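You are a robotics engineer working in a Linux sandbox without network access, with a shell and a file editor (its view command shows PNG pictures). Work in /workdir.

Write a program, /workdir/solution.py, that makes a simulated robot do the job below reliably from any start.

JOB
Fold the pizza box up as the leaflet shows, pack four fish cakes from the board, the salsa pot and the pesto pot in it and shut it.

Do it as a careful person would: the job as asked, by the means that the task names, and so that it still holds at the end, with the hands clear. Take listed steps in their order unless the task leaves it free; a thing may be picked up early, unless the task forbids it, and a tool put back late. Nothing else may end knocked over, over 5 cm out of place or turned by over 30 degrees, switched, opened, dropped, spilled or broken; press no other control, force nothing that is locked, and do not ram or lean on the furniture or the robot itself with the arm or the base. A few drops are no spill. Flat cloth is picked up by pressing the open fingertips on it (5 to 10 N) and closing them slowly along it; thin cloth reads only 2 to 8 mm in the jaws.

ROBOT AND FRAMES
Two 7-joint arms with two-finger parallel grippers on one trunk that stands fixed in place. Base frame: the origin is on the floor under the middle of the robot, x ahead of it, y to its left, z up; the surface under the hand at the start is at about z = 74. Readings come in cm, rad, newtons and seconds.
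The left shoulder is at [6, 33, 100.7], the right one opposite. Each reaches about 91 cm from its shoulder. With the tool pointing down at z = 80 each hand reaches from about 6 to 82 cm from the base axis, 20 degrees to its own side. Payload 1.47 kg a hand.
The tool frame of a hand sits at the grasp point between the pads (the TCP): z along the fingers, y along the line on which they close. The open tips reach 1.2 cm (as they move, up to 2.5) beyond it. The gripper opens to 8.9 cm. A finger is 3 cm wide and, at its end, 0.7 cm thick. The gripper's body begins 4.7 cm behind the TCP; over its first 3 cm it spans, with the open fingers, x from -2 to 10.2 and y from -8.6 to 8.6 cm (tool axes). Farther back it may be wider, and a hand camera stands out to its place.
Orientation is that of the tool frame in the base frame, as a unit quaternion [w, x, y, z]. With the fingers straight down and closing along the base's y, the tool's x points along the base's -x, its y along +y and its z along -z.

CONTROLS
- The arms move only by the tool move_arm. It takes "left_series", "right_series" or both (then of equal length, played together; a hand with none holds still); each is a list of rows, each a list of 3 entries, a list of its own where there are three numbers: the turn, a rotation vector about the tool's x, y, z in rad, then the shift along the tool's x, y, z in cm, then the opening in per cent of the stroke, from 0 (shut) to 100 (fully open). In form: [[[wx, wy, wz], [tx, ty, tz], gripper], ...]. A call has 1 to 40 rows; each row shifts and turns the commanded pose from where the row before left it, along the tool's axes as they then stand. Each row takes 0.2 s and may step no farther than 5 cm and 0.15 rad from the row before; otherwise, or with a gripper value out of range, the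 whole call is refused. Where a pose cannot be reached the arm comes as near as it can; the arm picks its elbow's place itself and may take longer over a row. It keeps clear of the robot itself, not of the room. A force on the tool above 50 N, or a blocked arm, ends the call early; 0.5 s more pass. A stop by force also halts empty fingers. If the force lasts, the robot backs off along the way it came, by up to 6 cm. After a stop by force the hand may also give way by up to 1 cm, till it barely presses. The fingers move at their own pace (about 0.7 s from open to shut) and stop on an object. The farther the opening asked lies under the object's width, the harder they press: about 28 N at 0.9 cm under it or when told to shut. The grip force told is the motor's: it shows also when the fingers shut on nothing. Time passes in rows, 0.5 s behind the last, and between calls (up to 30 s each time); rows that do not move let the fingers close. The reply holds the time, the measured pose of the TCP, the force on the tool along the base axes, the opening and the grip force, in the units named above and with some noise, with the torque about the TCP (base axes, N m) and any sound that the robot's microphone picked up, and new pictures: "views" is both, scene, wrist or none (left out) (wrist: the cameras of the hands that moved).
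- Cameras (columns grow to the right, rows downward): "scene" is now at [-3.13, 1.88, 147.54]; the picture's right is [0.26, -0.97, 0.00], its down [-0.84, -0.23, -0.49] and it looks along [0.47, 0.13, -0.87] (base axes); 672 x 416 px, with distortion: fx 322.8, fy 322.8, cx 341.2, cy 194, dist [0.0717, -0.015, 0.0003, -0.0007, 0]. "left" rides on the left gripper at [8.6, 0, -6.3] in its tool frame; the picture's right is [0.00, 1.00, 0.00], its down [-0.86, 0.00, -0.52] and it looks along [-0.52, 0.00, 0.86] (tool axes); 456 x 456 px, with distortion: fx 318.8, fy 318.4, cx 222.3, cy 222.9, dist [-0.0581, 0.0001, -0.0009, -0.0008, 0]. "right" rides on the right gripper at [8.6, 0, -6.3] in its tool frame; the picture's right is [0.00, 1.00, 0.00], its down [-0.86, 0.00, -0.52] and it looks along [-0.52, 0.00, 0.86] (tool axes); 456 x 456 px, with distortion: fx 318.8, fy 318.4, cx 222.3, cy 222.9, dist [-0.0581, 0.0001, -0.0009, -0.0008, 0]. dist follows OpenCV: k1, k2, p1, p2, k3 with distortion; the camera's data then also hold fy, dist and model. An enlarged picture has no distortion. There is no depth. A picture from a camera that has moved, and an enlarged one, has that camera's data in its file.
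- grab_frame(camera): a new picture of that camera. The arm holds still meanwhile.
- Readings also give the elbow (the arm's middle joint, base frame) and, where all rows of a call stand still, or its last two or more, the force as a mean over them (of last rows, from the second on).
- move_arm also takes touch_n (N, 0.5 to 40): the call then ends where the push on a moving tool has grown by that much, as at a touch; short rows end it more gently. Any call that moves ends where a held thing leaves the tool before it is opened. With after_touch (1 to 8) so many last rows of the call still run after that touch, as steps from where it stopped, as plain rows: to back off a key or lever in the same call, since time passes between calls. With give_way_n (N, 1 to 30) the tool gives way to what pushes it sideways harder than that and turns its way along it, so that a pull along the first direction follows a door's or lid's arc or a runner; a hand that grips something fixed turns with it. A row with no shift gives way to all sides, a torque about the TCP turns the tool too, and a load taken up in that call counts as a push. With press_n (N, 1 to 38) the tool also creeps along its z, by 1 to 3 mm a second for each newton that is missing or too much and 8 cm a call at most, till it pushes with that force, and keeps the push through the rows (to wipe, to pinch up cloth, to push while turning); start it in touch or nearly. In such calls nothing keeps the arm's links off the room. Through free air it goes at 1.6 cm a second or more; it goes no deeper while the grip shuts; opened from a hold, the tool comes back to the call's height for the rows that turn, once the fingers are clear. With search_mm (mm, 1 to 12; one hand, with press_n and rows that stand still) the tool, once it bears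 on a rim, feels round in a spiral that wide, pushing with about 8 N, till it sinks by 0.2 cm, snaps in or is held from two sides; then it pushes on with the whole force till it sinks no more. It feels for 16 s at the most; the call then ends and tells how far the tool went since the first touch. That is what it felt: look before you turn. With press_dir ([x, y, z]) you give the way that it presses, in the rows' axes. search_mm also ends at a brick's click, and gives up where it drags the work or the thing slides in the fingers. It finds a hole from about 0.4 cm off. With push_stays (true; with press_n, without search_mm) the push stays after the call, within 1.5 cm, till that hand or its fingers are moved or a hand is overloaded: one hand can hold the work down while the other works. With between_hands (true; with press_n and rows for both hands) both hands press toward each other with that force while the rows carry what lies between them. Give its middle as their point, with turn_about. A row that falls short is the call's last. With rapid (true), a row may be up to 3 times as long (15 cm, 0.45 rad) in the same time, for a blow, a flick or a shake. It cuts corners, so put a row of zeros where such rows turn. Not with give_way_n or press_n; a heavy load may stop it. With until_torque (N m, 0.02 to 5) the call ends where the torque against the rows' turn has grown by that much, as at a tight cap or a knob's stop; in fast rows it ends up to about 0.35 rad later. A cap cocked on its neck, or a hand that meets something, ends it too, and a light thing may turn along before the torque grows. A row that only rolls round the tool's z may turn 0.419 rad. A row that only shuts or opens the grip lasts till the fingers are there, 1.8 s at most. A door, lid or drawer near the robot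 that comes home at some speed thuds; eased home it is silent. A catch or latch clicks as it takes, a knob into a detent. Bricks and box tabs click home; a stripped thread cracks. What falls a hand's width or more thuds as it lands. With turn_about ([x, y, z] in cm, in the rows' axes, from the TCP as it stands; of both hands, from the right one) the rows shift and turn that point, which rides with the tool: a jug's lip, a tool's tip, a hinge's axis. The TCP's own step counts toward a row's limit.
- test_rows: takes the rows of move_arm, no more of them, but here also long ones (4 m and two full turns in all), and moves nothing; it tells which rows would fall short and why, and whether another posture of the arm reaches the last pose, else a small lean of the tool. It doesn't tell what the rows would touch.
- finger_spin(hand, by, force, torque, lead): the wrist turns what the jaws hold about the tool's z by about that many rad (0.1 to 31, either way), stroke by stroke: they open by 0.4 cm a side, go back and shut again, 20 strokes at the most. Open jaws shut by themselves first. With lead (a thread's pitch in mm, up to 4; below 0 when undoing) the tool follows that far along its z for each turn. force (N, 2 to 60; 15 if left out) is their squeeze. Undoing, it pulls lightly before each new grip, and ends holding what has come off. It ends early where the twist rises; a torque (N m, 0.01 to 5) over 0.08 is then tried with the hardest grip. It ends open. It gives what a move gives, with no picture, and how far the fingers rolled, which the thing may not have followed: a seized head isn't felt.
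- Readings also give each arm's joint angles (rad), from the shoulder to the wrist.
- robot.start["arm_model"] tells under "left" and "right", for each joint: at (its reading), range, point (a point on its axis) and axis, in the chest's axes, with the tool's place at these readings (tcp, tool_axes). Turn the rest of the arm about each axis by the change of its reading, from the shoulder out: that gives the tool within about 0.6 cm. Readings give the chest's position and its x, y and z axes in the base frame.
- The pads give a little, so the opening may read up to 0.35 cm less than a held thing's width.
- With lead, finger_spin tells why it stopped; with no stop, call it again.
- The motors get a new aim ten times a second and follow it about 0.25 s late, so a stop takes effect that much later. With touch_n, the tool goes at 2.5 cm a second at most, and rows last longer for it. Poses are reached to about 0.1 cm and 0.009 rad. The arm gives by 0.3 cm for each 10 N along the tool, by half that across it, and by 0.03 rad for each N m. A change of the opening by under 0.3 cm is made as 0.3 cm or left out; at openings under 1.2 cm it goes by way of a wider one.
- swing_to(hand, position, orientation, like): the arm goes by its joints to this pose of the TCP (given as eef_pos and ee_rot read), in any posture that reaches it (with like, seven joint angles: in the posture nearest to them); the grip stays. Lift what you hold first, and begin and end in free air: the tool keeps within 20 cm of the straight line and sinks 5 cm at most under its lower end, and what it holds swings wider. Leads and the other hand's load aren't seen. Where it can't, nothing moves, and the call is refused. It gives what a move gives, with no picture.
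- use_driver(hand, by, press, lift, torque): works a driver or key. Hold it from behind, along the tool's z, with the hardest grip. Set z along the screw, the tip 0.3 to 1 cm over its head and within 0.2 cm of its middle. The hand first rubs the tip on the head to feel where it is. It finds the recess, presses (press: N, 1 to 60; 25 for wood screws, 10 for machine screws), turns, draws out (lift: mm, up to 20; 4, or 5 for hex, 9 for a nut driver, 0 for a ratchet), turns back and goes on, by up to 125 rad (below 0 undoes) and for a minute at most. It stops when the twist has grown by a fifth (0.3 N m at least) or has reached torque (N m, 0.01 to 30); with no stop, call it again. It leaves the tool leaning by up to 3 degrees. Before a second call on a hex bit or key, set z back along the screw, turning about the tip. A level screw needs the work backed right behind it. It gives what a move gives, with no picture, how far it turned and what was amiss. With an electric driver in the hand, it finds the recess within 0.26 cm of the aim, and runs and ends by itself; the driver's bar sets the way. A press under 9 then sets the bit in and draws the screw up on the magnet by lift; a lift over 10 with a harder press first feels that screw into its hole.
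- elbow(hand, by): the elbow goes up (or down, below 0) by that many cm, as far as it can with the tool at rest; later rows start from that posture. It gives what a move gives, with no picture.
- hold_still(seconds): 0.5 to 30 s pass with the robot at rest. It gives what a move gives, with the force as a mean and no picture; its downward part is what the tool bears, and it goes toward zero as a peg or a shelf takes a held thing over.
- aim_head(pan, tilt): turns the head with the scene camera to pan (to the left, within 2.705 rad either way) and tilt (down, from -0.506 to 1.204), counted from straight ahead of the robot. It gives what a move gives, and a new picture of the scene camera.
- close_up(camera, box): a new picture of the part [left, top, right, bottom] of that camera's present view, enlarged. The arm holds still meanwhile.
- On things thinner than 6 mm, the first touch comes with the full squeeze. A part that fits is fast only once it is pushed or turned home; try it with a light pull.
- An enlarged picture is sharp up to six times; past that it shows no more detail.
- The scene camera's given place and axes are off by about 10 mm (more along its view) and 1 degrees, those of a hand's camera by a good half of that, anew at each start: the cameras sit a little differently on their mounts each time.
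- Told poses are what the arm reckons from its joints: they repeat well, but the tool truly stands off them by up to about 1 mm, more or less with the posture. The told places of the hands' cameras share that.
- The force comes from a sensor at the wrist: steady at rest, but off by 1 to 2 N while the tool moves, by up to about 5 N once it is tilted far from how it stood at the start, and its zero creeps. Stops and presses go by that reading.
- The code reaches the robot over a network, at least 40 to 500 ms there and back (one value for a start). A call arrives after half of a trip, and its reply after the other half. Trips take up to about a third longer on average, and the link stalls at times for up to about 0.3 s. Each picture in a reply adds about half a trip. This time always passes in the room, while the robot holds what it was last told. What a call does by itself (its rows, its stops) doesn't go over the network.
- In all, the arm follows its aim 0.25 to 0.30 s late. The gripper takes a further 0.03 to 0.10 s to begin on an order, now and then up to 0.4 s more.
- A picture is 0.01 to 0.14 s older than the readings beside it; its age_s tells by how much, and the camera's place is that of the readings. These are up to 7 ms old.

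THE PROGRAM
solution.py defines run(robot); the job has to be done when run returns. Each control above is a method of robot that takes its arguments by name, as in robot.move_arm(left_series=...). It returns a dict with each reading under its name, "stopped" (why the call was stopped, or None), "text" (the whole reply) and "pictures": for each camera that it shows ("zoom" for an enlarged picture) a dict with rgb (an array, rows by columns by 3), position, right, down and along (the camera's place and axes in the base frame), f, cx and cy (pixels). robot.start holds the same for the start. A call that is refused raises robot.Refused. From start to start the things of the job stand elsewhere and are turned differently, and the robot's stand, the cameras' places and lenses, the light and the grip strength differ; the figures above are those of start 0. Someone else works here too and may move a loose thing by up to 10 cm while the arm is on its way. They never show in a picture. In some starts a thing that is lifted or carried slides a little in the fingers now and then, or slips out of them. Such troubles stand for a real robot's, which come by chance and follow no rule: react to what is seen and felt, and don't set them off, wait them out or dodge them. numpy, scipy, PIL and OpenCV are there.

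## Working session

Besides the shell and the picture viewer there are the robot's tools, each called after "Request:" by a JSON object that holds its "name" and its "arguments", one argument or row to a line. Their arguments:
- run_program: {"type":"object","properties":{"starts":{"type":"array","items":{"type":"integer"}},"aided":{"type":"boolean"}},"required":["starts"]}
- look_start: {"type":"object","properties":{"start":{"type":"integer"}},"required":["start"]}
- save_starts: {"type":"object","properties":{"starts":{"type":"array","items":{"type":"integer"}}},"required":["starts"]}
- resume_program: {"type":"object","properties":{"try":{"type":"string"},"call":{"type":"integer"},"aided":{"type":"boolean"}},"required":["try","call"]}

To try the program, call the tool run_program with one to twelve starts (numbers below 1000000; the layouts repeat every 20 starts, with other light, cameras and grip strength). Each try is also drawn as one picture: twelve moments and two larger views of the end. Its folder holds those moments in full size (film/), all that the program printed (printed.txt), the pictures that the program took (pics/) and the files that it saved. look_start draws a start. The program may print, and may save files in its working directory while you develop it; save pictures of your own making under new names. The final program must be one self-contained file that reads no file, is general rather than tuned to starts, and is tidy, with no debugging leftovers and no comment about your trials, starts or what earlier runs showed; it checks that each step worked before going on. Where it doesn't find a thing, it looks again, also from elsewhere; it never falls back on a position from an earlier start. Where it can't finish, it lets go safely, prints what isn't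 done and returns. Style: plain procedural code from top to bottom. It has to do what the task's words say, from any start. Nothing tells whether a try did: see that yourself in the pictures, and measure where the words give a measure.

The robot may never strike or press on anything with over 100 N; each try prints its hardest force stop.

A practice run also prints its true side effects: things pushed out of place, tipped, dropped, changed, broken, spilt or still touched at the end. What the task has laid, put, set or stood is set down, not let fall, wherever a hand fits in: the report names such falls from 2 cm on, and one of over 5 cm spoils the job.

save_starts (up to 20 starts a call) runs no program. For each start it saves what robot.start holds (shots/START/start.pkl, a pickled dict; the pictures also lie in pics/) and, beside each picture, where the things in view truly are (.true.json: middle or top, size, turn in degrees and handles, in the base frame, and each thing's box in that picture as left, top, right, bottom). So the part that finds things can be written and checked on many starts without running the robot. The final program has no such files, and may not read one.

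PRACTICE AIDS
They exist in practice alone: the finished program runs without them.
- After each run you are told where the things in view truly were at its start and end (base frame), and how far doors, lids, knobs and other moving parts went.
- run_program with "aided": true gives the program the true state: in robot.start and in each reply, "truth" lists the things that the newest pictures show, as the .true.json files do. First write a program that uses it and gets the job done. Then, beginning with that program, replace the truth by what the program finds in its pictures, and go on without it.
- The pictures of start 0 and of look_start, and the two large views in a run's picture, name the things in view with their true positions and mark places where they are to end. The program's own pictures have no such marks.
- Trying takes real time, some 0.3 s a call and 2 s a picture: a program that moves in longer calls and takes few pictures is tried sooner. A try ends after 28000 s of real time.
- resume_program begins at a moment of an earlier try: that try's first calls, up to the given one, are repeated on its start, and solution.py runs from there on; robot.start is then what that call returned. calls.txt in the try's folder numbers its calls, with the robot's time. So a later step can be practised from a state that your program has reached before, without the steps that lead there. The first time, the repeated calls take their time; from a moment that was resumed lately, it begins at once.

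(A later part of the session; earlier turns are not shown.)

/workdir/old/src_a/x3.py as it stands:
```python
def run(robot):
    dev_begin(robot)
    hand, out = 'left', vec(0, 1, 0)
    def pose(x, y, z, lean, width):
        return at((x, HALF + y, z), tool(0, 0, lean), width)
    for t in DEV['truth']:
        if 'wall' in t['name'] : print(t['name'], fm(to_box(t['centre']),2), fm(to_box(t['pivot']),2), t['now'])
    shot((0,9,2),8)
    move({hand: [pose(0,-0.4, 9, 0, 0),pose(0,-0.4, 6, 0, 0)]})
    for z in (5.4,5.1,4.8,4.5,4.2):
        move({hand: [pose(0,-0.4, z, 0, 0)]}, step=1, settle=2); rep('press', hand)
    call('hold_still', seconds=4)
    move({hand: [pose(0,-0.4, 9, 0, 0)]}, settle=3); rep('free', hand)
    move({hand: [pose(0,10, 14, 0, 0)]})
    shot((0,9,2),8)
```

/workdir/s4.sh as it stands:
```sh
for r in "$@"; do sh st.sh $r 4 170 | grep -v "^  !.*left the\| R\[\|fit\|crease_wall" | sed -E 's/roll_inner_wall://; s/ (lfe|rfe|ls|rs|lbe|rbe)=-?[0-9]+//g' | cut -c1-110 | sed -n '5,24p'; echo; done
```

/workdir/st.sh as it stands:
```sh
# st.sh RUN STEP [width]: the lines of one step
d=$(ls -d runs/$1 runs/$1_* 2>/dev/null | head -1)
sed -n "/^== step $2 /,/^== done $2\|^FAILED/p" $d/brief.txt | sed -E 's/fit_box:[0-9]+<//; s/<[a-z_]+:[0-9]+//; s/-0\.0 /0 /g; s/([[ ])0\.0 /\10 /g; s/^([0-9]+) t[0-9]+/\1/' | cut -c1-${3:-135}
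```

Request:
{"name": "resume_program", "arguments": {
  "try": "088_start23",
  "call": 116,
  "aided": true
}}

```text
start 23: the program ran to its end; ended at 276 s after 18 calls; force stops 0; side effects: cake box is still touched; picture: runs/089_start23/film.png
truly, at the start (base frame, cm): pizza box middle [39.4, -18.3, 74.1], turned 173.0 degrees; fish cake middle [51.0, 16.2, 76.2], turned -44.0 degrees; pizza box inside top [39.4, -18.5, 74.3], turned 173.0 degrees; fish cake middle [42.9, 25.1, 76.2], turned 6.0 degrees; fish cake middle [51.5, 24.6, 76.2], turned -94.0 degrees; fish cake middle [42.4, 16.7, 76.2], turned 56.0 degrees; salsa pot middle [34.0, 25.7, 76.5], turned 86.0 degrees; pesto pot middle [33.4, 17.3, 76.5], turned 106.0 degrees; pizza box front wall middle [40.9, -6.3, 74.1], turned to -0.0 degrees (shut 90.0, open 0.0); pizza box wall top middle [41.3, -3.6, 74.1], turned to -0.0 degrees (shut 90.0, open 0.0); pizza box inner wall middle [41.6, -0.9, 74.1], turned to 0.0 degrees (shut 90.0, open 0.0); board middle [42.5, 20.9, 74.6], turned 86.0 degrees; pizza box right front ear middle [29.0, -4.6, 74.1], turned to -0.0 degrees (shut 90.0, open 0.0); pizza box left front ear middle [52.9, -7.7, 74.1], turned to -0.0 degrees (shut 90.0, open 0.0); pizza box right side middle [27.4, -16.8, 74.1], turned to 0.0 degrees (shut 90.0, open 0.0); pizza box left side middle [51.4, -19.8, 74.1], turned to 0.0 degrees (shut 90.0, open 0.0)
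truly, at the end (base frame, cm): pizza box middle [37.3, -14.7, 74.1], turned 178.0 degrees; fish cake middle [51.0, 16.2, 76.2], turned -44.0 degrees; pizza box inside top [37.3, -14.9, 74.3], turned 178.0 degrees; fish cake middle [42.9, 25.1, 76.2], turned 6.0 degrees; fish cake middle [51.5, 24.6, 76.2], turned -94.0 degrees; fish cake middle [42.4, 16.7, 76.2], turned 56.0 degrees; salsa pot middle [34.0, 25.7, 76.5], turned 86.0 degrees; pesto pot middle [33.4, 17.3, 76.5], turned 106.0 degrees; pizza box wall top middle [37.6, -5.3, 79.0], turned to 81.0 degrees (shut 90.0, open 0.0); pizza box back wall middle [36.9, -26.8, 74.2], turned to 0.0 degrees (shut 90.0, open 0.0); pizza box inner wall middle [37.6, -5.7, 76.7], turned to 98.0 degrees (shut 90.0, open 0.0); pizza box front wall middle [37.6, -5.0, 76.6], turned to 89.5 degrees (shut 90.0, open 0.0); pizza box right side middle [27.6, -14.4, 76.6], turned to 89.5 degrees (shut 90.0, open 0.0); pizza box left side middle [46.9, -15.0, 76.6], turned to 90.2 degrees (shut 90.0, open 0.0); pizza box left front ear middle [44.3, -5.6, 76.5], turned to 89.6 degrees (shut 90.0, open 0.0); pizza box right front ear middle [30.9, -5.1, 76.6], turned to 89.6 degrees (shut 90.0, open 0.0)
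truly, parts that move: pizza box front wall turns from 90 (shut) to 0 (open) degrees: -0 at the start, -0 to 90.5 on the way, 89.5 at the end; pizza box wall top turns from 90 (shut) to 0 (open) degrees: -0 at the start, -0 to 97.5 on the way, 81 at the end; pizza box inner wall turns from 90 (shut) to 0 (open) degrees: 0 at the start, -1.4 to 109.1 on the way, 98 at the end; pizza box right front ear turns from 90 (shut) to 0 (open) degrees: -0 at the start, -27.9 to 151.6 on the way, 89.6 at the end; pizza box left front ear turns from 90 (shut) to 0 (open) degrees: -0 at the start, -44.1 to 152.2 on the way, 89.6 at the end; pizza box right side turns from 90 (shut) to 0 (open) degrees: 0 at the start, 0 to 146.5 on the way, 89.5 at the end; pizza box left side turns from 90 (shut) to 0 (open) degrees: 0 at the start, 0 to 150.7 on the way, 90.2 at the end; pizza box lid flap turns from 90 (shut) to 0 (open) degrees: 0 at the start, 0 to 0.1 on the way, 0.1 at the end
t276 134 fw=90 iw=98 lbe=-19 lfe=90 ls=90 rbe=-12 rfe=90 rs=90 wt=81
```

Request:
{"name": "resume_program", "arguments": {
  "try": "088_start21",
  "call": 119,
  "aided": true
}}

```text
start 21: the program ran to its end; ended at 260 s after 18 calls; force stops 0; side effects: cake box is still touched; picture: runs/090_start21/film.png
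truly, at the start (base frame, cm): pizza box middle [47.9, -19.7, 74.1], turned -159.0 degrees; fish cake middle [48.1, 16.7, 76.2], turned -106.0 degrees; pizza box inside top [47.9, -19.9, 74.3], turned -159.0 degrees; fish cake middle [36.8, 12.7, 76.2], turned -156.0 degrees; fish cake middle [40.6, 20.4, 76.2], turned -56.0 degrees; fish cake middle [44.3, 9.0, 76.2], turned 154.0 degrees; salsa pot middle [52.1, 24.8, 76.5], turned -26.0 degrees; pesto pot middle [44.5, 28.5, 76.5], turned -6.0 degrees; pizza box front wall middle [43.6, -8.4, 74.1], turned to -0.0 degrees (shut 90.0, open 0.0); pizza box wall top middle [42.7, -5.9, 74.1], turned to -0.0 degrees (shut 90.0, open 0.0); pizza box inner wall middle [41.7, -3.3, 74.1], turned to 0.0 degrees (shut 90.0, open 0.0); pizza box left front ear middle [54.8, -4.0, 74.1], turned to -0.0 degrees (shut 90.0, open 0.0); board middle [44.4, 18.8, 74.6], turned -26.0 degrees; pizza box right front ear middle [32.3, -12.5, 74.1], turned to -0.0 degrees (shut 90.0, open 0.0); pizza box left side middle [59.2, -15.5, 74.1], turned to 0.0 degrees (shut 90.0, open 0.0); pizza box right side middle [36.6, -24.0, 74.1], turned to 0.0 degrees (shut 90.0, open 0.0)
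truly, at the end (base frame, cm): pizza box middle [37.9, -20.4, 74.1], turned -179.0 degrees; fish cake middle [48.1, 16.7, 76.2], turned -106.0 degrees; pizza box inside top [37.9, -20.5, 74.3], turned -179.0 degrees; fish cake middle [36.8, 12.7, 76.2], turned -156.0 degrees; fish cake middle [40.6, 20.4, 76.2], turned -56.0 degrees; fish cake middle [44.3, 9.0, 76.2], turned 154.0 degrees; salsa pot middle [52.1, 24.8, 76.5], turned -26.0 degrees; pesto pot middle [44.5, 28.5, 76.5], turned -6.0 degrees; pizza box wall top middle [37.7, -11.0, 79.0], turned to 81.1 degrees (shut 90.0, open 0.0); pizza box back wall middle [38.2, -32.4, 74.1], turned to 0.0 degrees (shut 90.0, open 0.0); pizza box inner wall middle [37.7, -11.4, 76.7], turned to 98.0 degrees (shut 90.0, open 0.0); pizza box front wall middle [37.7, -10.7, 76.6], turned to 89.5 degrees (shut 90.0, open 0.0); pizza box left side middle [47.6, -20.1, 76.6], turned to 88.8 degrees (shut 90.0, open 0.0); pizza box right side middle [28.2, -20.6, 76.6], turned to 88.8 degrees (shut 90.0, open 0.0); pizza box right front ear middle [30.9, -11.2, 76.6], turned to 89.6 degrees (shut 90.0, open 0.0); pizza box left front ear middle [44.4, -10.9, 76.6], turned to 89.6 degrees (shut 90.0, open 0.0)
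truly, parts that move: pizza box front wall turns from 90 (shut) to 0 (open) degrees: -0 at the start, -0 to 90.6 on the way, 89.5 at the end; pizza box wall top turns from 90 (shut) to 0 (open) degrees: -0 at the start, -0 to 97.8 on the way, 81.1 at the end; pizza box inner wall turns from 90 (shut) to 0 (open) degrees: 0 at the start, -2.3 to 109.1 on the way, 98 at the end; pizza box left front ear turns from 90 (shut) to 0 (open) degrees: -0 at the start, -29.5 to 151.6 on the way, 89.6 at the end; pizza box right front ear turns from 90 (shut) to 0 (open) degrees: -0 at the start, -24.1 to 154.9 on the way, 89.6 at the end; pizza box left side turns from 90 (shut) to 0 (open) degrees: 0 at the start, 0 to 147.1 on the way, 88.8 at the end; pizza box right side turns from 90 (shut) to 0 (open) degrees: 0 at the start, 0 to 144.8 on the way, 88.8 at the end; pizza box right lid wing turns from 90 (shut) to 0 (open) degrees: 0 at the start, 0 to 0.1 on the way, 0.1 at the end
t260 137 fw=90 iw=98 lbe=-12 lfe=90 ls=89 rbe=-9 rfe=90 rs=89 wt=81
```

```bash
cd /workdir && sh s4.sh 089 090
```

```text
125 1378 L[0.1 8.2 1.2] F[0.1 -0.1 0.9] w3.0 g2.8 iw=53 wt=97
127 1378 L[0.1 8.3 1.2] F[1.7 -0.2 4.0] w3.0 g2.5 
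128 1381 L[-0.2 9.1 1.3] F[1.9 -7.1 -7.1] w1.8 g6.8 iw=86 wt=80
129 1382 L[-0.2 9.5 1.4] F[2.0 -5.0 -7.9] w0.9 g19.6 fw=90 iw=109 wt=71
130 1385 L[-0.2 9.5 1.4] F[-7.5 8.0 14.1] w0.9 g19.7 
131 1389 L[0 9.4 1.2] F[-0.3 -0.5 0.0] w3.0 g0.0 iw=102 wt=77
132 1390 L[0 9.3 6.1] F[-0.1 -0.4 0.0] w0.0 g17.6 
133 1391 L[0 9.2 5.1] F[-2.9 2.3 10.9] w0.0 g14.8 iw=98 wt=81
  ! 133 1391 heard: click, click
134 1392 L[0 9.3 9.9] F[-0.5 -0.2 0.0] w0.0 g17.3 
== done 4 t276 [37.3 -14.8 -2.4] box[0.01 0.11 0.43] fw=90 iw=98 wt=81

128 1378 L[0.2 8.4 1.2] F[0 0.1 1.0] w2.9 g3.0 iw=53 wt=98
130 1378 L[0.2 8.4 1.2] F[-1.1 2.6 6.2] w2.9 g3.7
131 1381 L[0 9.1 1.2] F[1.3 -5.5 -7.1] w2.0 g14.6 iw=79 wt=85
132 1382 L[-0.1 9.6 1.4] F[0.4 -1.7 -8.1] w1.0 g19.0 iw=109 wt=71
133 1385 L[0.1 9.5 1.4] F[-6.6 11.2 8.5] w0.9 g18.8 
134 1389 L[-0.1 9.3 1.2] F[-0.2 0 0.0] w3.0 g0.1 iw=102 wt=77
135 1390 L[0 9.2 6.0] F[0 0.1 0.2] w0.0 g20.1 
136 1391 L[-0.1 9.1 5.1] F[-3.3 4.2 11.9] w0.0 g20.2 iw=98 wt=81
  ! 136 1391 heard: click, click
137 1392 L[0 9.3 9.9] F[-0.5 0.1 -0.2] w0.0 g20.2 
== done 4 t260 [37.8 -20.5 1.2] box[0.05 0.10 -0.25] fw=90 iw=98 wt=81
```

```bash
cd /workdir && ls && cat x3.py && wc -l src/*.py
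```

```text
__pycache__
armdist.py
att.py
b.sh
base.py
build.py
c.sh
col.py
e1.py
fake.py
hold4.py
ikfit.py
kin.py
lay.py
lib.py
mont.py
off.py
old
ov.py
pics
r.sh
reach.py
runs
s4.sh
shots
solution.py
src
st.sh
start0
sum.py
swv.py
t1.py
t_ear.py
vt.py
vt2.py
vt3.py
x.py
x1.py
x2.py
x3.py
def roll_inner_wall():
    """One finger backs the front wall while the other rolls the inner wall over it; a press sets the tabs."""
    rear, clicks = 0, now['clicks']

    def pose(y, z, lean=0, width=0):
        return at((0, HALF + y, z), tool(0, 0, lean), width, (0, 1, 0), rear)

    def follow(points, **options):
        move({'left': [pose(*point) for point in points]}, **options)

    crease_wall_top()
    rear = least_rear('left', pose(0.2, 1, 0, 2.6), pose(1.2, 7, 0, 3))
    for attempt in range(4):
        follow([(8.5, 9, 45, 7), (8.5, 4, 45, 7)])
        follow([(6, 1.6, 42, 7), (4.5, 1.3, 42, 7), (3.9, 2.5, 44, 7), (3, 3.5, 46, 7), (1.8, 4.3, 48, 7), (0.3, 4.6, 52, 7)],
               step=1, settle=2)
        follow([(0.3, 4.6, 52, 4.4)] * 2 + [(0.2, 3.1, 48, 4.4), (0.2, 2.2, 46, 4.9), (0.2, 1.6, 42, 5.05)], step=0.5, settle=2)
        follow([(0.2, 1.7, 28, 4.4), (0.2, 1.7, 14, 3.8), (0.2, 1.5, 3, 3.2), (0.2, 0.9, 0, 2.9)], step=0.5, settle=2)
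        for squeeze in range(3):
            # The jaws pull up and outward while the tabs slide over the floor, and sink when these reach their slots.
            follow([(0.2, 1.1, 0, 2.3), (0.3, 1.3, 0, 1.9), (0.4, 1.6, 0, 1.5)], step=0.25, settle=1)
            follow([(-0.1, 1.8)], step=0.25, settle=4)
            if opening('left') > 1:
                bear({'left': (0, -8, -7)}, tries=2)
            follow([(-0.35, 1.5), (-0.35, 0.8)], step=0.25, settle=3)
            if opening('left') < 1.03:
                break
            follow([(0.6, 1.7, 0, 2.1), (0.4, 1.4, 0, 2.4), (0.3, 0.9, 0, 2.5)], step=0.4, settle=1)
        follow([(1.2, 1.2, 0, 3)] * 3)
        follow([(1.2, 7, 0, 3), (-0.4, 7), (-0.4, 6)])
        follow([(-0.4, 4.5 - 0.15 * attempt)], step=0.4, settle=3)
        follow([(-0.4, 10)])
        if now['clicks'] >= clicks + 2:
            now['folds'].update(dict.fromkeys(LOCKED, 90))
            return
    raise Trouble('the tabs did not click into their slots')


STEPS[4] = ('roll', roll_inner_wall)
  303 src/core.py
  127 src/dev.py
  338 src/fold.py
  129 src/lid.py
   31 src/main.py
  130 src/pack.py
  315 src/vision.py
 1373 total
```

```bash
cd /workdir && cat src/core.py src/vision.py
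```

```text
import contextlib
import re

import cv2
import numpy as np
from scipy.optimize import least_squares
from scipy.spatial.transform import Rotation

HANDS = ('left', 'right')
STROKE = 8.89                       # the jaws' full opening
FINGER = 3.2                        # a finger's width
SHOULDER = {'left': (6.0, 33.0), 'right': (6.0, -33.0)}
CHEST = 100.7                       # the shoulders' height
GIVE = np.array([0.05, 0.05, 0.035])   # cm by which an arm yields to each newton
OWN = {'left': 1, 'right': -1}      # the side (in y) on which each arm stands

# The box frame has its origin on the table under the middle of the box's floor,
# Y toward the front wall (the robot's left) and X toward the far side wall.
HALF = 9.65                         # middle of the floor to the creases round it
WALL = 4.85                         # height of a wall
CARD = 0.3
BOARD = 1.2                         # the board's thickness
CAKE = 'fish cake'
CONTENTS = [CAKE] * 4 + ['salsa pot', 'pesto pot']

now = {}                            # the robot, its last reply, the commanded poses, the box frame


class Trouble(Exception):
    """A step did not work, and trying again has not helped."""


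class OutOfReach(Trouble):
    """An arm fell well short of a pose."""


class Blocked(Trouble):
    """An arm was stopped by what it pushed on."""


# ---------------------------------------------------------------- frames and poses

def vec(*values):
    return np.array(values, float)


def turn(axis, degrees):
    return Rotation.from_euler(axis, degrees, degrees=True).as_matrix()


def cos(degrees):
    return np.cos(np.radians(degrees))


def sin(degrees):
    return np.sin(np.radians(degrees))


def wrap(degrees, period=360):
    return (degrees + period / 2) % period - period / 2


def set_box(x, y, yaw):
    now['box'] = vec(x, y, yaw)


def to_world(points, box=None):
    x, y, yaw = now['box'] if box is None else box
    return np.asarray(points, float) @ turn('z', yaw).T + vec(x, y, now['table'])


def to_box(points, box=None):
    x, y, yaw = now['box'] if box is None else box
    return (np.asarray(points, float) - vec(x, y, now['table'])) @ turn('z', yaw)


def tool(camera, lean_x=0, lean_y=0):
    """Fingers down, the hand camera toward the bearing `camera`, the wrist leaning toward +X and +Y."""
    return turn('y', lean_x) @ turn('x', -lean_y) @ turn('z', camera) @ np.diag([1.0, -1.0, -1.0])


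def facing(hand, lean_x=0, lean=0):
    """Jaws across the box, the camera toward the lid, the wrist leaning toward the arm's own side."""
    return tool(-90, lean_x, lean * OWN[hand])


def tip_depth(width):
    """How far the fingertips stand beyond the TCP at this opening."""
    return 1.2 + 5.5 * (np.sqrt(1 - (width / 11 - 0.16) ** 2) - 0.7615)


def tip_offset(axes, width, finger):
    """Tool coordinates of the lowest point of the pad that lies toward `finger` (None: between the pads)."""
    side = 0 if finger is None else np.sign(axes[:, 1] @ np.asarray(finger, float))
    return vec(0, side * width / 2, tip_depth(width))


def at(point, axes, width=0.0, finger=None, rear=0, box=None):
    """The waypoint that puts the end of a pad at `point`; all given in the box frame.

    With `rear` the wrist leans back from the camera by that angle, and a corner of the pad takes its end's place."""
    offset = tip_offset(axes, width, finger)
    axes = turn('z', (now['box'] if box is None else box)[2]) @ axes
    leant = axes @ turn('y', rear)
    return to_world(point, box) - FINGER / 2 * sin(rear) * axes[:, 2] - leant @ offset, leant, width


def least_rear(hand, *waypoints, least=0, reach=62.5):
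    """The least `rear` that keeps the wrist within `reach` of the shoulder at these waypoints."""
    def stretch(position, axes):
        arm = vec(*SHOULDER[hand], CHEST) - position + 24.7 * axes[:, 2]
        return np.hypot(np.linalg.norm(np.cross(arm, axes[:, 2])) - 7.6, arm @ axes[:, 2])

    for rear in range(least, 45, 3):
        if all(stretch(position, axes @ turn('y', rear)) < reach for position, axes, _ in waypoints):
            return rear
    return 45


def other(hand):
    return 'left' if hand == 'right' else 'right'


def measured(hand):
    w, x, y, z = now['reply'][hand + '_ee_rot']
    return np.array(now['reply'][hand + '_eef_pos'], float), Rotation.from_quat([x, y, z, w]).as_matrix()


def opening(hand):
    return now['reply'][hand + '_grip_width']


def tip(hand):
    """The point between the ends of the pads, in the box frame."""
    position, axes = measured(hand)
    return to_box(position + axes[:, 2] * tip_depth(min(opening(hand), STROKE)))


def beyond(hand, waypoint):
    """How far a hand stands from a waypoint, along the box's axes."""
    return to_box(measured(hand)[0]) - to_box(waypoint[0])


def force(hand):
    """The force on a hand, along the box's axes."""
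    reply = now['reply']
    return turn('z', -now['box'][2]) @ np.array(reply.get(hand + '_mean force', reply[hand + '_contact_force']))


def shifted(hand, by, width=None):
    """The commanded pose of a hand, shifted along the box's axes."""
    position, axes, held = now[hand]
    return position + turn('z', now['box'][2]) @ np.asarray(by, float), axes, held if width is None else width


# ---------------------------------------------------------------- moving the arms

def call(control, **arguments):
    reply = getattr(now['robot'], control)(**arguments)
    if 'left_eef_pos' in reply:
        now['reply'] = reply
    now['clicks'] += sum(line.count('click') for line in reply['text'].splitlines() if line.startswith('heard'))
    return reply


def take_measured(hand):
    now[hand] = (*measured(hand), now[hand][2])


def stations(start, waypoints, step, swing):
    """The poses, one for each row, that lead from `start` through the waypoints."""
    poses = []
    for (position, axes, width), (new_position, new_axes, new_width) in zip([start] + waypoints, waypoints):
        rotation = Rotation.from_matrix(axes.T @ new_axes).as_rotvec()
        shift = new_position - position
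        count = int(np.ceil(max(1, np.linalg.norm(shift) / step, np.linalg.norm(rotation) / swing) - 1e-6))
        poses += [(position + shift * t, axes @ Rotation.from_rotvec(rotation * t).as_matrix(),
                   width + (new_width - width) * t) for t in np.arange(1, count + 1) / count]
    return poses


def rows_of(start, poses):
    return [[Rotation.from_matrix(axes.T @ new_axes).as_rotvec().tolist(),
             (axes.T @ (new_position - position)).tolist(), float(np.clip(width / STROKE * 100, 0, 100))]
            for (position, axes, _), (new_position, new_axes, width) in zip([start] + poses, poses)]


def move(ways, step=4.0, swing=0.14, settle=0, carrying=False, **options):
    """Takes each hand in `ways` through its waypoints. False if a touch, or the loss of a load, ended the way."""
    jolts = 0
    while ways:
        poses = {hand: stations(now[hand], way, step, swing) for hand, way in ways.items()}
        count = max(len(series) for series in poses.values()) + settle
        poses = {hand: series + series[-1:] * (count - len(series)) for hand, series in poses.items()}
        done, settle = min(count, 40), 0
        reply = call('move_arm', **{hand + '_series': rows_of(now[hand], series[:done])
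                                    for hand, series in poses.items()}, **options)
        for hand, series in poses.items():
            now[hand] = series[done - 1]
        short = re.search(r'\(row (\d+): ([^;]*); short by ([\d.]+) cm', reply['text'])
        if reply['stopped']:
            still = {hand: now[hand] for hand in HANDS if hand not in ways}
            for hand in HANDS:
                take_measured(hand)
            jolted = not jolts and any(f'({hand} hand)' in reply['stopped'] for hand in still)
            slipped, jolts = 'left the tool' in reply['stopped'], jolts + jolted
            if not (slipped or jolted or 'touch_n' in options):
                raise Blocked(reply['stopped'])
            # A stop also takes the push out of a hand that stood still.
            move({hand: [pose] for hand, pose in still.items() if np.linalg.norm(pose[0] - now[hand][0]) > 0.3},
                 step=0.5, settle=1)
            if carrying or not (slipped or jolted):
                return False
            row = re.search(r'row (\d+)', reply['stopped'])
            done = min(int(row.group(1)) if row else done, count - 1)
        elif short:
            done = int(short.group(1))
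            for hand, series in poses.items():
                now[hand] = series[done - 1]
                if hand + ' hand out of reach' in reply['text']:
                    take_measured(hand)
            if float(short.group(3)) > 1.2:
                raise OutOfReach(short.group(2))
        ways = {hand: series[done:] for hand, series in poses.items() if done < count}
    return True


def bear(wanted, within=2.5, tries=5):
    """Shifts hands that touch something until the force on each is as wanted (None: any, along that axis)."""
    gain, before = dict.fromkeys(wanted, 1.0), {}
    for attempt in range(tries + 1):
        excess = {hand: np.nan_to_num(force(hand) - np.array(newtons, float)) for hand, newtons in wanted.items()}
        if all(np.linalg.norm(newtons) < within for newtons in excess.values()):
            return True
        for hand, last in before.items():
            if np.linalg.norm(last) > within:
                gain[hand] = np.clip(gain[hand] / max(1 - excess[hand] @ last / (last @ last), 0.3), 0.7, 1.8)
        before, poses = excess, {hand: [now[hand]] for hand in HANDS}
        try:
            move({hand: [shifted(hand, newtons * GIVE * gain[hand])] for hand, newtons in excess.items() if attempt < tries},
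                 step=0.5, settle=2)
        except Blocked:
            move(poses, step=0.5, settle=2)
            break
    return False


def travel(goals, again=True, **options):
    """Takes the hands straight to their goals together, each wrist rolling the way that its joint allows."""
    def bearing(vector):
        return np.degrees(np.arctan2(vector[1], vector[0]))

    def lean_and_roll(axes):
        axis = np.cross((0, 0, -1), axes[:, 2])
        lean = axis / max(np.linalg.norm(axis), 1e-9) * np.arccos(np.clip(-axes[2, 2], -1, 1))
        return lean, bearing(Rotation.from_rotvec(-lean).apply(axes[:, 0]))

    plans, count = {}, 1
    for hand, (position, axes, width) in goals.items():
        (lean, roll), (new_lean, new_roll) = lean_and_roll(now[hand][1]), lean_and_roll(axes)
        swept = wrap(bearing(position[:2] - SHOULDER[hand]) - bearing(now[hand][0][:2] - SHOULDER[hand]))
        joint = OWN[hand] * np.degrees(now['reply'][hand + '_joint angles'][6])
        by = wrap(joint + new_roll - roll - swept) - joint + swept
        plans[hand] = lean, new_lean, roll, by
        turned = np.radians(abs(by)) + np.linalg.norm(new_lean - lean)
        count = max(count, int(turned / 0.145) + 1, int(np.linalg.norm(position - now[hand][0]) / 4.5) + 1)
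    ways = {hand: [(now[hand][0] + (goals[hand][0] - now[hand][0]) * t,
                    Rotation.from_rotvec(lean + (new_lean - lean) * t).as_matrix() @ tool(roll + by * t),
                    goals[hand][2]) for t in np.arange(1, count + 1) / count]
            for hand, (lean, new_lean, roll, by) in plans.items()}
    try:
        move(ways, step=4.9, swing=0.149, **options)
    except OutOfReach:
        if not again:
            raise
        for hand in goals:
            unwind(hand)
        travel(goals, False, **options)


def unwind(hand, out=0.0):
    """Gives an arm whose hand is in free air a plain posture, with the elbow up or by `out` rad to the outside."""
    position, axes, _ = now[hand]
    joints, arm = now['reply'][hand + '_joint angles'], position[:2] - SHOULDER[hand]
    like = [-OWN[hand] * np.arctan2(arm[1], arm[0]) - out, 0.3 + out / 2, out, joints[3], 0, 1.2, joints[6]]
    if abs(joints[2] - out) > 0.35:
        with contextlib.suppress(now['robot'].Refused):
            call('swing_to', hand=hand, position=position.tolist(), like=[float(angle) for angle in like],
                 orientation=np.roll(Rotation.from_matrix(axes).as_quat(), 1).tolist())


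def rise(height, *hands):
    """Takes the hands straight up until their fingertips are at least `height` over the table."""
    ways = {hand: [shifted(hand, (0, 0, height - tip(hand)[2]))] for hand in hands if tip(hand)[2] < height - 0.5}
    move(ways, step=4.9)


def begin(robot):
    now.update(robot=robot, reply=robot.start, table=74.0, box=vec(0, 0, 0), folds={}, clicks=0, white={},
               mounts={camera: np.zeros(6) for camera in HANDS + ('scene',)})
    for hand in HANDS:
        now[hand] = (*measured(hand), min(opening(hand), STROKE))


# ---------------------------------------------------------------- the box as a model

def ear(side, end):
    return f"{SIDES[side]} {'front' if end > 0 else 'back'} ear"


def panel_list():
    """For each panel: the panel that it hangs on, a point of its crease, its outward direction and its corners."""
    def across(*corners):
        return list(corners) + [(-x, y) for x, y in corners[::-1]]

    panels = {
        'floor': (None, (0, -HALF), (0, 1), across((HALF, -HALF), (HALF, HALF))),
        'front wall': ('floor', (0, HALF), (0, 1), across((9.7, HALF), (9.7, 14.5))),
        'wall top': ('front wall', (0, 14.5), (0, 1), across((9.35, 14.5), (9.35, 15.1))),
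        'inner wall': ('wall top', (0, 15.1), (0, 1), across((9.33, 15.1), (9.07, 19.65))),
        'back wall': ('floor', (0, -HALF), (0, -1), across((HALF, -14.5), (HALF, -HALF))),
        'lid': ('back wall', (0, -14.5), (0, -1), across((9.3, -32.85), (9.3, -14.5))),
        'flap': ('lid', (0, -32.85), (0, -1), across((7.55, -36.85), (8.75, -32.85)))}
    for side, name in SIDES.items():
        def mirrored(*corners):
            return [(side * x, y) for x, y in corners]

        panels[name + ' side'] = ('floor', (side * HALF, 0), (side, 0),
                                  mirrored((HALF, -9.35), (14.45, -9.35), (14.45, 9.35), (HALF, 9.35)))
        panels[ear(side, 1)] = (name + ' side', (0, 9.35), (0, 1),
                                mirrored((9.9, 9.35), (14.25, 9.35), (14.25, 13.3), (13.3, 15.25), (9.9, 15.25)))
        panels[ear(side, -1)] = (name + ' side', (0, -9.35), (0, -1),
                                 mirrored((9.9, -14.95), (13.3, -14.95), (14.25, -12.95), (14.25, -9.35), (9.9, -9.35)))
        panels[name + ' tab'] = ('inner wall', (0, 19.6), (0, 1), mirrored((3.6, 19.6), (7.2, 19.6), (7.2, 19.93), (3.6, 19.93)))
        panels[name + ' wing'] = ('lid', (side * 9.22, 0), (side, 0),
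                                  mirrored((9.22, -32.15), (13.22, -30.6), (13.22, -19.45), (11.9, -17), (10.5, -15.55),
                                           (9.22, -15.05)))
    return panels


def edge_samples():
    """Points along all edges of the panels' two faces: panel, the two corners' numbers and the share between them."""
< truncated lines 343-349 >
...e(count)]
            first += len(corners)
    return np.array(samples)


SIDES = {1: 'far', -1: 'near'}
LOCKED = ('front wall', 'wall top', 'inner wall', 'far side', 'near side', 'far front ear', 'near front ear')
PANELS = panel_list()
SAMPLES = edge_samples()


def slabs(folds):
    """The corners of each panel in the box frame. `folds` gives the creases' angles; 'floor' tips the tray up."""
    frames, result = {None: (np.eye(3), np.zeros(3))}, []
    for name, (parent, crease, outward, corners) in PANELS.items():
        crease = vec(*crease, CARD / 2)
        bend = cv2.Rodrigues(vec(outward[1], -outward[0], 0) * np.radians(folds.get(name, 0)))[0]
        if name == 'back wall' and 'floor' in folds:
            parent = None
        axes, origin = frames[parent]
        axes, origin = frames[name] = axes @ bend, axes @ (crease - bend @ crease) + origin
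        result.append(np.array([(x, y, z) for z in (0, CARD) for x, y in corners]) @ axes.T + origin)
    return result


def sample_points(corners, samples):
    share = samples[:, 3:]
    return corners[samples[:, 1].astype(int)] * (1 - share) + corners[samples[:, 2].astype(int)] * share


# ---------------------------------------------------------------- pictures

def view_of(picture, camera):
    """A picture without distortion or colour cast, with its camera's pose and the place of the arms in it."""
    matrix = np.array([[picture['f'], 0, picture['cx']], [0, picture.get('fy', picture['f']), picture['cy']], [0, 0, 1]])
    rgb = np.ascontiguousarray(picture['rgb'])
    if picture.get('dist') is not None:
        rgb = cv2.undistort(rgb, matrix, np.array(picture['dist'], float))
    rgb = rgb.astype(np.float32) + 2
    smooth = cv2.GaussianBlur(rgb, (0, 0), 1)
    if camera not in now['white']:
        low, high = np.percentile(smooth[..., 2], (75, 92))
        now['white'][camera] = np.median(smooth[(smooth[..., 2] >= low) & (smooth[..., 2] <= high)], axis=0)
    rgb, smooth = rgb / now['white'][camera], np.log(smooth / now['white'][camera])
    view = dict(camera=camera, matrix=matrix, size=rgb.shape[1::-1], rgb=rgb, light=np.exp(smooth.max(axis=2)),
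                warm=smooth[..., 0] - smooth[..., 2], red=smooth[..., 0] - smooth[..., 1],
                position=np.array(picture['position'], float),
                axes=np.array([picture['right'], picture['down'], picture['along']], float).T,
                carrier=np.eye(3) if camera == 'scene' else measured(camera)[1])
    view['hidden'] = arm_mask(view)
    return view


def lens(view, mount=None):
    """The camera's true place and axes. `mount` is the shift and turn by which it sits off its given pose."""
    mount = now['mounts'][view['camera']] if mount is None else mount
    return (view['position'] + view['carrier'] @ mount[:3],
            cv2.Rodrigues(view['carrier'] @ np.radians(mount[3:]))[0] @ view['axes'])


def project(view, points, mount=None):
    """Pixels of points in the base frame, and how many pixels a cm takes there."""
    position, axes = lens(view, mount)
    seen = (np.asarray(points, float) - position) @ axes
    depth = np.maximum(seen[..., 2], 0.5)
    return seen[..., :2] / depth[..., None] * np.diag(view['matrix'])[:2] + view['matrix'][:2, 2], view['matrix'][0, 0] / depth


def on_level(view, pixels, height):
    """Where the rays through these pixels meet the level `height` over the table."""
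    position, axes = lens(view)
    rays = np.concatenate([pixels, np.ones_like(pixels[..., :1])], axis=-1) @ np.linalg.inv(view['matrix']).T @ axes.T
    return position + rays * (now['table'] + height - position[2]) / np.minimum(rays[..., 2:], -1e-3)


def pick(image, pixels):
    """The image's values at these pixels, 0 outside."""
    grid = np.asarray(pixels, np.float32).reshape(len(pixels), -1, 2)
    return cv2.remap(image, grid, None, cv2.INTER_LINEAR).reshape(np.shape(pixels)[:-1] + image.shape[2:])


def from_above(view, image, middle, reach, cell, height=0.0):
    """The image laid out on the level `height` round `middle`, rows along y, and the place of each of its cells."""
    steps = np.arange(-reach, reach, cell)
    grid = np.stack([*np.meshgrid(middle[0] + steps, middle[1] + steps),
                     np.full((len(steps),) * 2, now['table'] + height)], axis=-1)
    return pick(image.astype(np.float32), project(view, grid)[0]), grid[..., :2]


def arm_mask(view):
    """The part of a picture that the arms may hide."""
    mask = np.zeros(view['warm'].shape, np.float32)
    for hand in HANDS:
        position, axes = measured(hand)
        half = min(opening(hand), STROKE) / 2
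        chains = [[((0, side * (half + 0.3), 1.5), 1.8), ((0, side * (half + 1), -2), 2), ((0, side * (4 + 0.7 * half), -5), 2.4),
                   ((0, side * 2.5, -9), 3.8)] for side in (1, -1)]
        if hand != view['camera']:
            chains += [[((0, 0, -10), 5), ((0, 0, -27), 6)], [((-4, 0, -10), 2.5), ((9, 0, -7.5), 2.8)]]
        chains = [[(position + axes @ point, radius) for point, radius in chain] for chain in chains]
        if hand != view['camera']:
            elbow = np.array(now['reply'][hand + '_elbow'], float)
            chains.append([(position - 25 * axes[:, 2], 8), (elbow, 8), (vec(*SHOULDER[hand], CHEST), 8)])
        for chain in chains:
            for (start, radius), (end, end_radius) in zip(chain, chain[1:]):
                pixels, scales = project(view, np.linspace(start, end, 12))
                for pixel, scale, size in zip(pixels, scales, np.linspace(radius, end_radius, 12)):
                    if scale < view['matrix'][0, 0] / 4:
                        cv2.circle(mask, (int(pixel[0]), int(pixel[1])), int(size * scale), 1, -1)
    return mask


def snap(camera):
    return view_of(call('grab_frame', camera=camera)['pictures'][camera], camera)


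def enlarged(points, margin):
    """An enlarged picture from the scene camera that takes in these points."""
    pixels, scales = project(now['scene'], points)
    low = np.maximum(pixels.min(axis=0) - margin * scales.mean(), 0)
    high = np.minimum(pixels.max(axis=0) + margin * scales.mean(), now['scene']['size'])
    reply = call('close_up', camera='scene', box=[int(value) for value in (*low, *high)])
    return view_of(reply['pictures']['zoom'], 'scene')


# ---------------------------------------------------------------- finding the box

def rough_box(view, folds, near, reach, turns):
    """The place within `reach` cm and `turns` degrees of `near` where the model best covers the brown of the card."""
    cell, half = 0.5, 48
    card = (view['warm'] > 0.3) & (view['red'] < 0.38) & (view['light'] > 0.2)
    brown = from_above(view, (card - 0.5) * (1 - view['hidden']), near, half + reach, cell)[0]
    parts, found = slabs(folds), []
    for yaw in near[2] + np.arange(-turns, turns + 1, 3):
        shape = np.zeros((int(2 * half / cell),) * 2, np.float32)
        for corners in parts:
            shadow = on_level(view, project(view, to_world(corners, (*near[:2], yaw)))[0], 0)
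            cv2.fillConvexPoly(shape, cv2.convexHull(np.round((shadow[:, :2] - near[:2] + half) / cell).astype(np.int32)), 1)
        template = 2 * shape - cv2.dilate(shape, np.ones((11, 11), np.uint8))
        _, score, _, (column, row) = cv2.minMaxLoc(cv2.matchTemplate(brown, template, cv2.TM_CCORR))
        found.append((score, near[0] - reach + column * cell, near[1] - reach + row * cell, yaw))
    return vec(*max(found)[1:])


def match_outline(view, folds, box, mount, reach):
    """For the visible points of the model's outline: their samples, normals, scales and the card's edge near each."""
    parts = slabs(folds)
    corners, scales = project(view, to_world(np.concatenate(parts), box), mount)
    shape = np.zeros(np.multiply(view['warm'].shape, 4), np.uint8)
    for part in np.split(corners, np.cumsum([len(part) for part in parts])[:-1]):
        cv2.fillConvexPoly(shape, cv2.convexHull(np.round(np.clip(part, -4000, 4000) * 64).astype(np.int32)), 1, shift=4)
    pixels, scale = project(view, to_world(sample_points(np.concatenate(parts), SAMPLES), box), mount)
    along = corners[SAMPLES[:, 2].astype(int)] - corners[SAMPLES[:, 1].astype(int)]
    normals = along[:, ::-1] * (1, -1) / (np.linalg.norm(along, axis=1, keepdims=True) + 1e-9)
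    normals *= np.where(pick(shape, 4 * (pixels + 0.6 * normals)) > 0, -1, 1)[:, None]

    def across(image, offsets, zoom=1):
        return pick(image, zoom * (pixels[:, None] + normals[:, None] * np.asarray(offsets)[..., None]))

    free = 1 - view['hidden']
    keep = (across(shape, (0.5, 2, 4, 6), 4).max(axis=1) == 0) & (across(shape, (-1, -2.5), 4).min(axis=1) > 0)
    keep &= across(free, (-4, 0, 4)).min(axis=1) > 0.99
    pixels, normals, scale = pixels[keep], normals[keep], scale[keep]
    if not keep.any():
        return SAMPLES[keep], normals, scale, pixels
    offsets = np.arange(-60, 60.1, 0.5)
    offsets = offsets[np.abs(offsets) < reach * scale.max() + 1.5]
    blue = np.ascontiguousarray(view['rgb'][..., 2])
    rise = across(blue, offsets + 1) - across(blue, offsets - 1)
    rise *= (across(view['warm'], offsets + 3.5) < 0.24) & (np.abs(offsets) < reach * scale[:, None] + 1.5)
    rise *= np.maximum(across(view['warm'], offsets - 3), across(view['warm'], offsets - 5)) > 0.28
    weight = np.maximum(rise - 0.6 * rise.max(axis=1, keepdims=True), 0)
    weight *= np.abs(offsets - offsets[rise.argmax(axis=1)][:, None]) < 2.1
    offset = np.where(rise.max(axis=1) > 0.07, weight @ offsets / (weight.sum(axis=1) + 1e-9), np.nan)
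    return SAMPLES[keep], normals, scale, pixels + normals * offset[:, None]


def fit_box(views, folds, box, loose=(), cameras=()):
    """Fits the box's place, the `loose` creases and the `cameras`' mounts to the card's outline in the views.

    Returns the place, the creases, the mounts and, for each panel, whether each visible point lies on the outline."""
    def unpack(values):
        mounts = dict(now['mounts'], **dict(zip(cameras, values[3 + len(loose):].reshape(-1, 6))))
        return values[:3], dict(folds, **dict(zip(loose, values[3:]))), mounts

    def misses(values):
        place, angles, mounts = unpack(values)
        corners = to_world(np.concatenate(slabs(angles)), place)
        return np.concatenate([
            np.sum((project(view, sample_points(corners, samples), mounts[view['camera']])[0] - edges) * normals, axis=1) / scale
            for view, (samples, normals, scale, edges) in zip(views, matches)])

    prior = np.concatenate([box, [folds.get(name, 0) for name in loose], np.zeros(6 * len(cameras))])
    spread = np.concatenate([(3, 3, 8), [6] * len(loose), [0.7] * 6 * len(cameras)])
    values = np.concatenate([prior[:3 + len(loose)]] + [now['mounts'][camera] for camera in cameras])
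    for reach in (2.0, 1.2, 0.6, 0.3):
        place, angles, mounts = unpack(values)
        matches = [match_outline(view, angles, place, mounts[view['camera']], reach) for view in views]
        values = least_squares(lambda v: np.append(np.nan_to_num(misses(v)), 0.03 * (v - prior) / spread), values,
                               loss='cauchy', f_scale=reach / 4, x_scale=spread, max_nfev=12).x
    hits = np.abs(np.nan_to_num(misses(values), nan=9)) < 0.22
    panels = np.concatenate([match[0][:, 0] for match in matches])
    return (*unpack(values), {name: hits[panels == number] for number, name in enumerate(PANELS)})


def share(hits, *names):
    """Which part of the visible outline of these panels (of all, if none is named) lies where the model has it."""
    chosen = np.concatenate([hits[name] for name in names or PANELS])
    return chosen.sum() / max(len(chosen), 5 if names else 40)


def look():
    """Finds the box anew in an enlarged picture. Returns its creases as measured, and how each panel fits."""
    folds = now['folds']
    loose = [name for name in folds if name not in LOCKED or 'inner wall' not in folds]
    for attempt in range(3):
        views = [enlarged(to_world(np.concatenate(slabs(folds))), 14 if attempt else 3)]
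        near = rough_box(views[0], folds, now['box'], 13, 36) if attempt else now['box']
        views += [snap(hand) for hand in HANDS if attempt == 2]
        box, angles, _, hits = fit_box(views, folds, near, loose)
        if share(hits) > 0.7:
            set_box(*box)
            return angles, hits
    raise Trouble('the box is not seen as it should be')


# ---------------------------------------------------------------- finding the other things

def find_board(view):
    """The corners of the blue board, or None."""
    blue, grid = from_above(view, view['warm'] < -0.45, (50, 10), 50, 0.25, BOARD)
    contours = cv2.findContours((blue > 0.5).astype(np.uint8), cv2.RETR_EXTERNAL, cv2.CHAIN_APPROX_SIMPLE)[0]
    hulls = [cv2.convexHull(grid[contour[:, 0, 1], contour[:, 0, 0]].astype(np.float32)) for contour in contours]
    hull = max(hulls, key=cv2.contourArea, default=None)
    if hull is not None and cv2.contourArea(hull) > 380:
        return cv2.boxPoints(cv2.minAreaRect(hull))


def find_table_edge(view):
    """The x of the wooden strip along the table's near edge, or None."""
    cell = 0.25
    warm, grid = from_above(view, np.where(view['hidden'] > 0, np.nan, view['warm']), (50, -5), 40, cell)
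    bare = np.roll(np.abs(warm) < 0.17, -8, axis=1) & np.roll(np.abs(warm) < 0.17, -30, axis=1)
    strip = ((warm > 0.3) & bare)[:, :140].sum(axis=0) * cell
    if strip.max() > 10:
        return grid[0, np.flatnonzero(strip > strip.max() / 2)[-1], 0]


def find_items(view, middle, reach):
    """The kind, the place and the area of colour of each fish cake and pot within `reach` of `middle`."""
    cell, green, items = max(0.08, reach / 200), view['warm'] - view['red'], []
    colours = ((CAKE, (view['red'] > 0.38) & (green > 0.5) & (view['light'] > 0.2), 2.3, 12),
               ('salsa pot', (view['red'] > 0.3) & (green < 0.2), 3.2, 0.4),
               ('pesto pot', (view['red'] < 0) & (green > 0.1) & (green - 3 * view['red'] > 0.28), 3.2, 0.4))
    disc = cv2.getStructuringElement(cv2.MORPH_ELLIPSE, (int(2.6 / cell) * 2 + 1,) * 2) * cell ** 2
    for kind, colour, height, least in colours:
        top, grid = from_above(view, colour & (view['light'] > 0.13) & (view['hidden'] == 0), middle, reach, cell, height)
        for _, place, _ in items:
            top[np.linalg.norm(grid - place, axis=2) < 3.3] = 0
        for _ in range(CONTENTS.count(kind)):
            _, area, _, (column, row) = cv2.minMaxLoc(cv2.filter2D(top, -1, disc, borderType=cv2.BORDER_CONSTANT))
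            if area < least:
                break
            place = grid[row, column]
            for _ in range(4):
                weight = top * (np.linalg.norm(grid - place, axis=2) < 2.8)
                place = np.tensordot(weight, grid, 2) / weight.sum()
            top[weight > 0] = 0
            items.append((kind, place, area))
    return items
```

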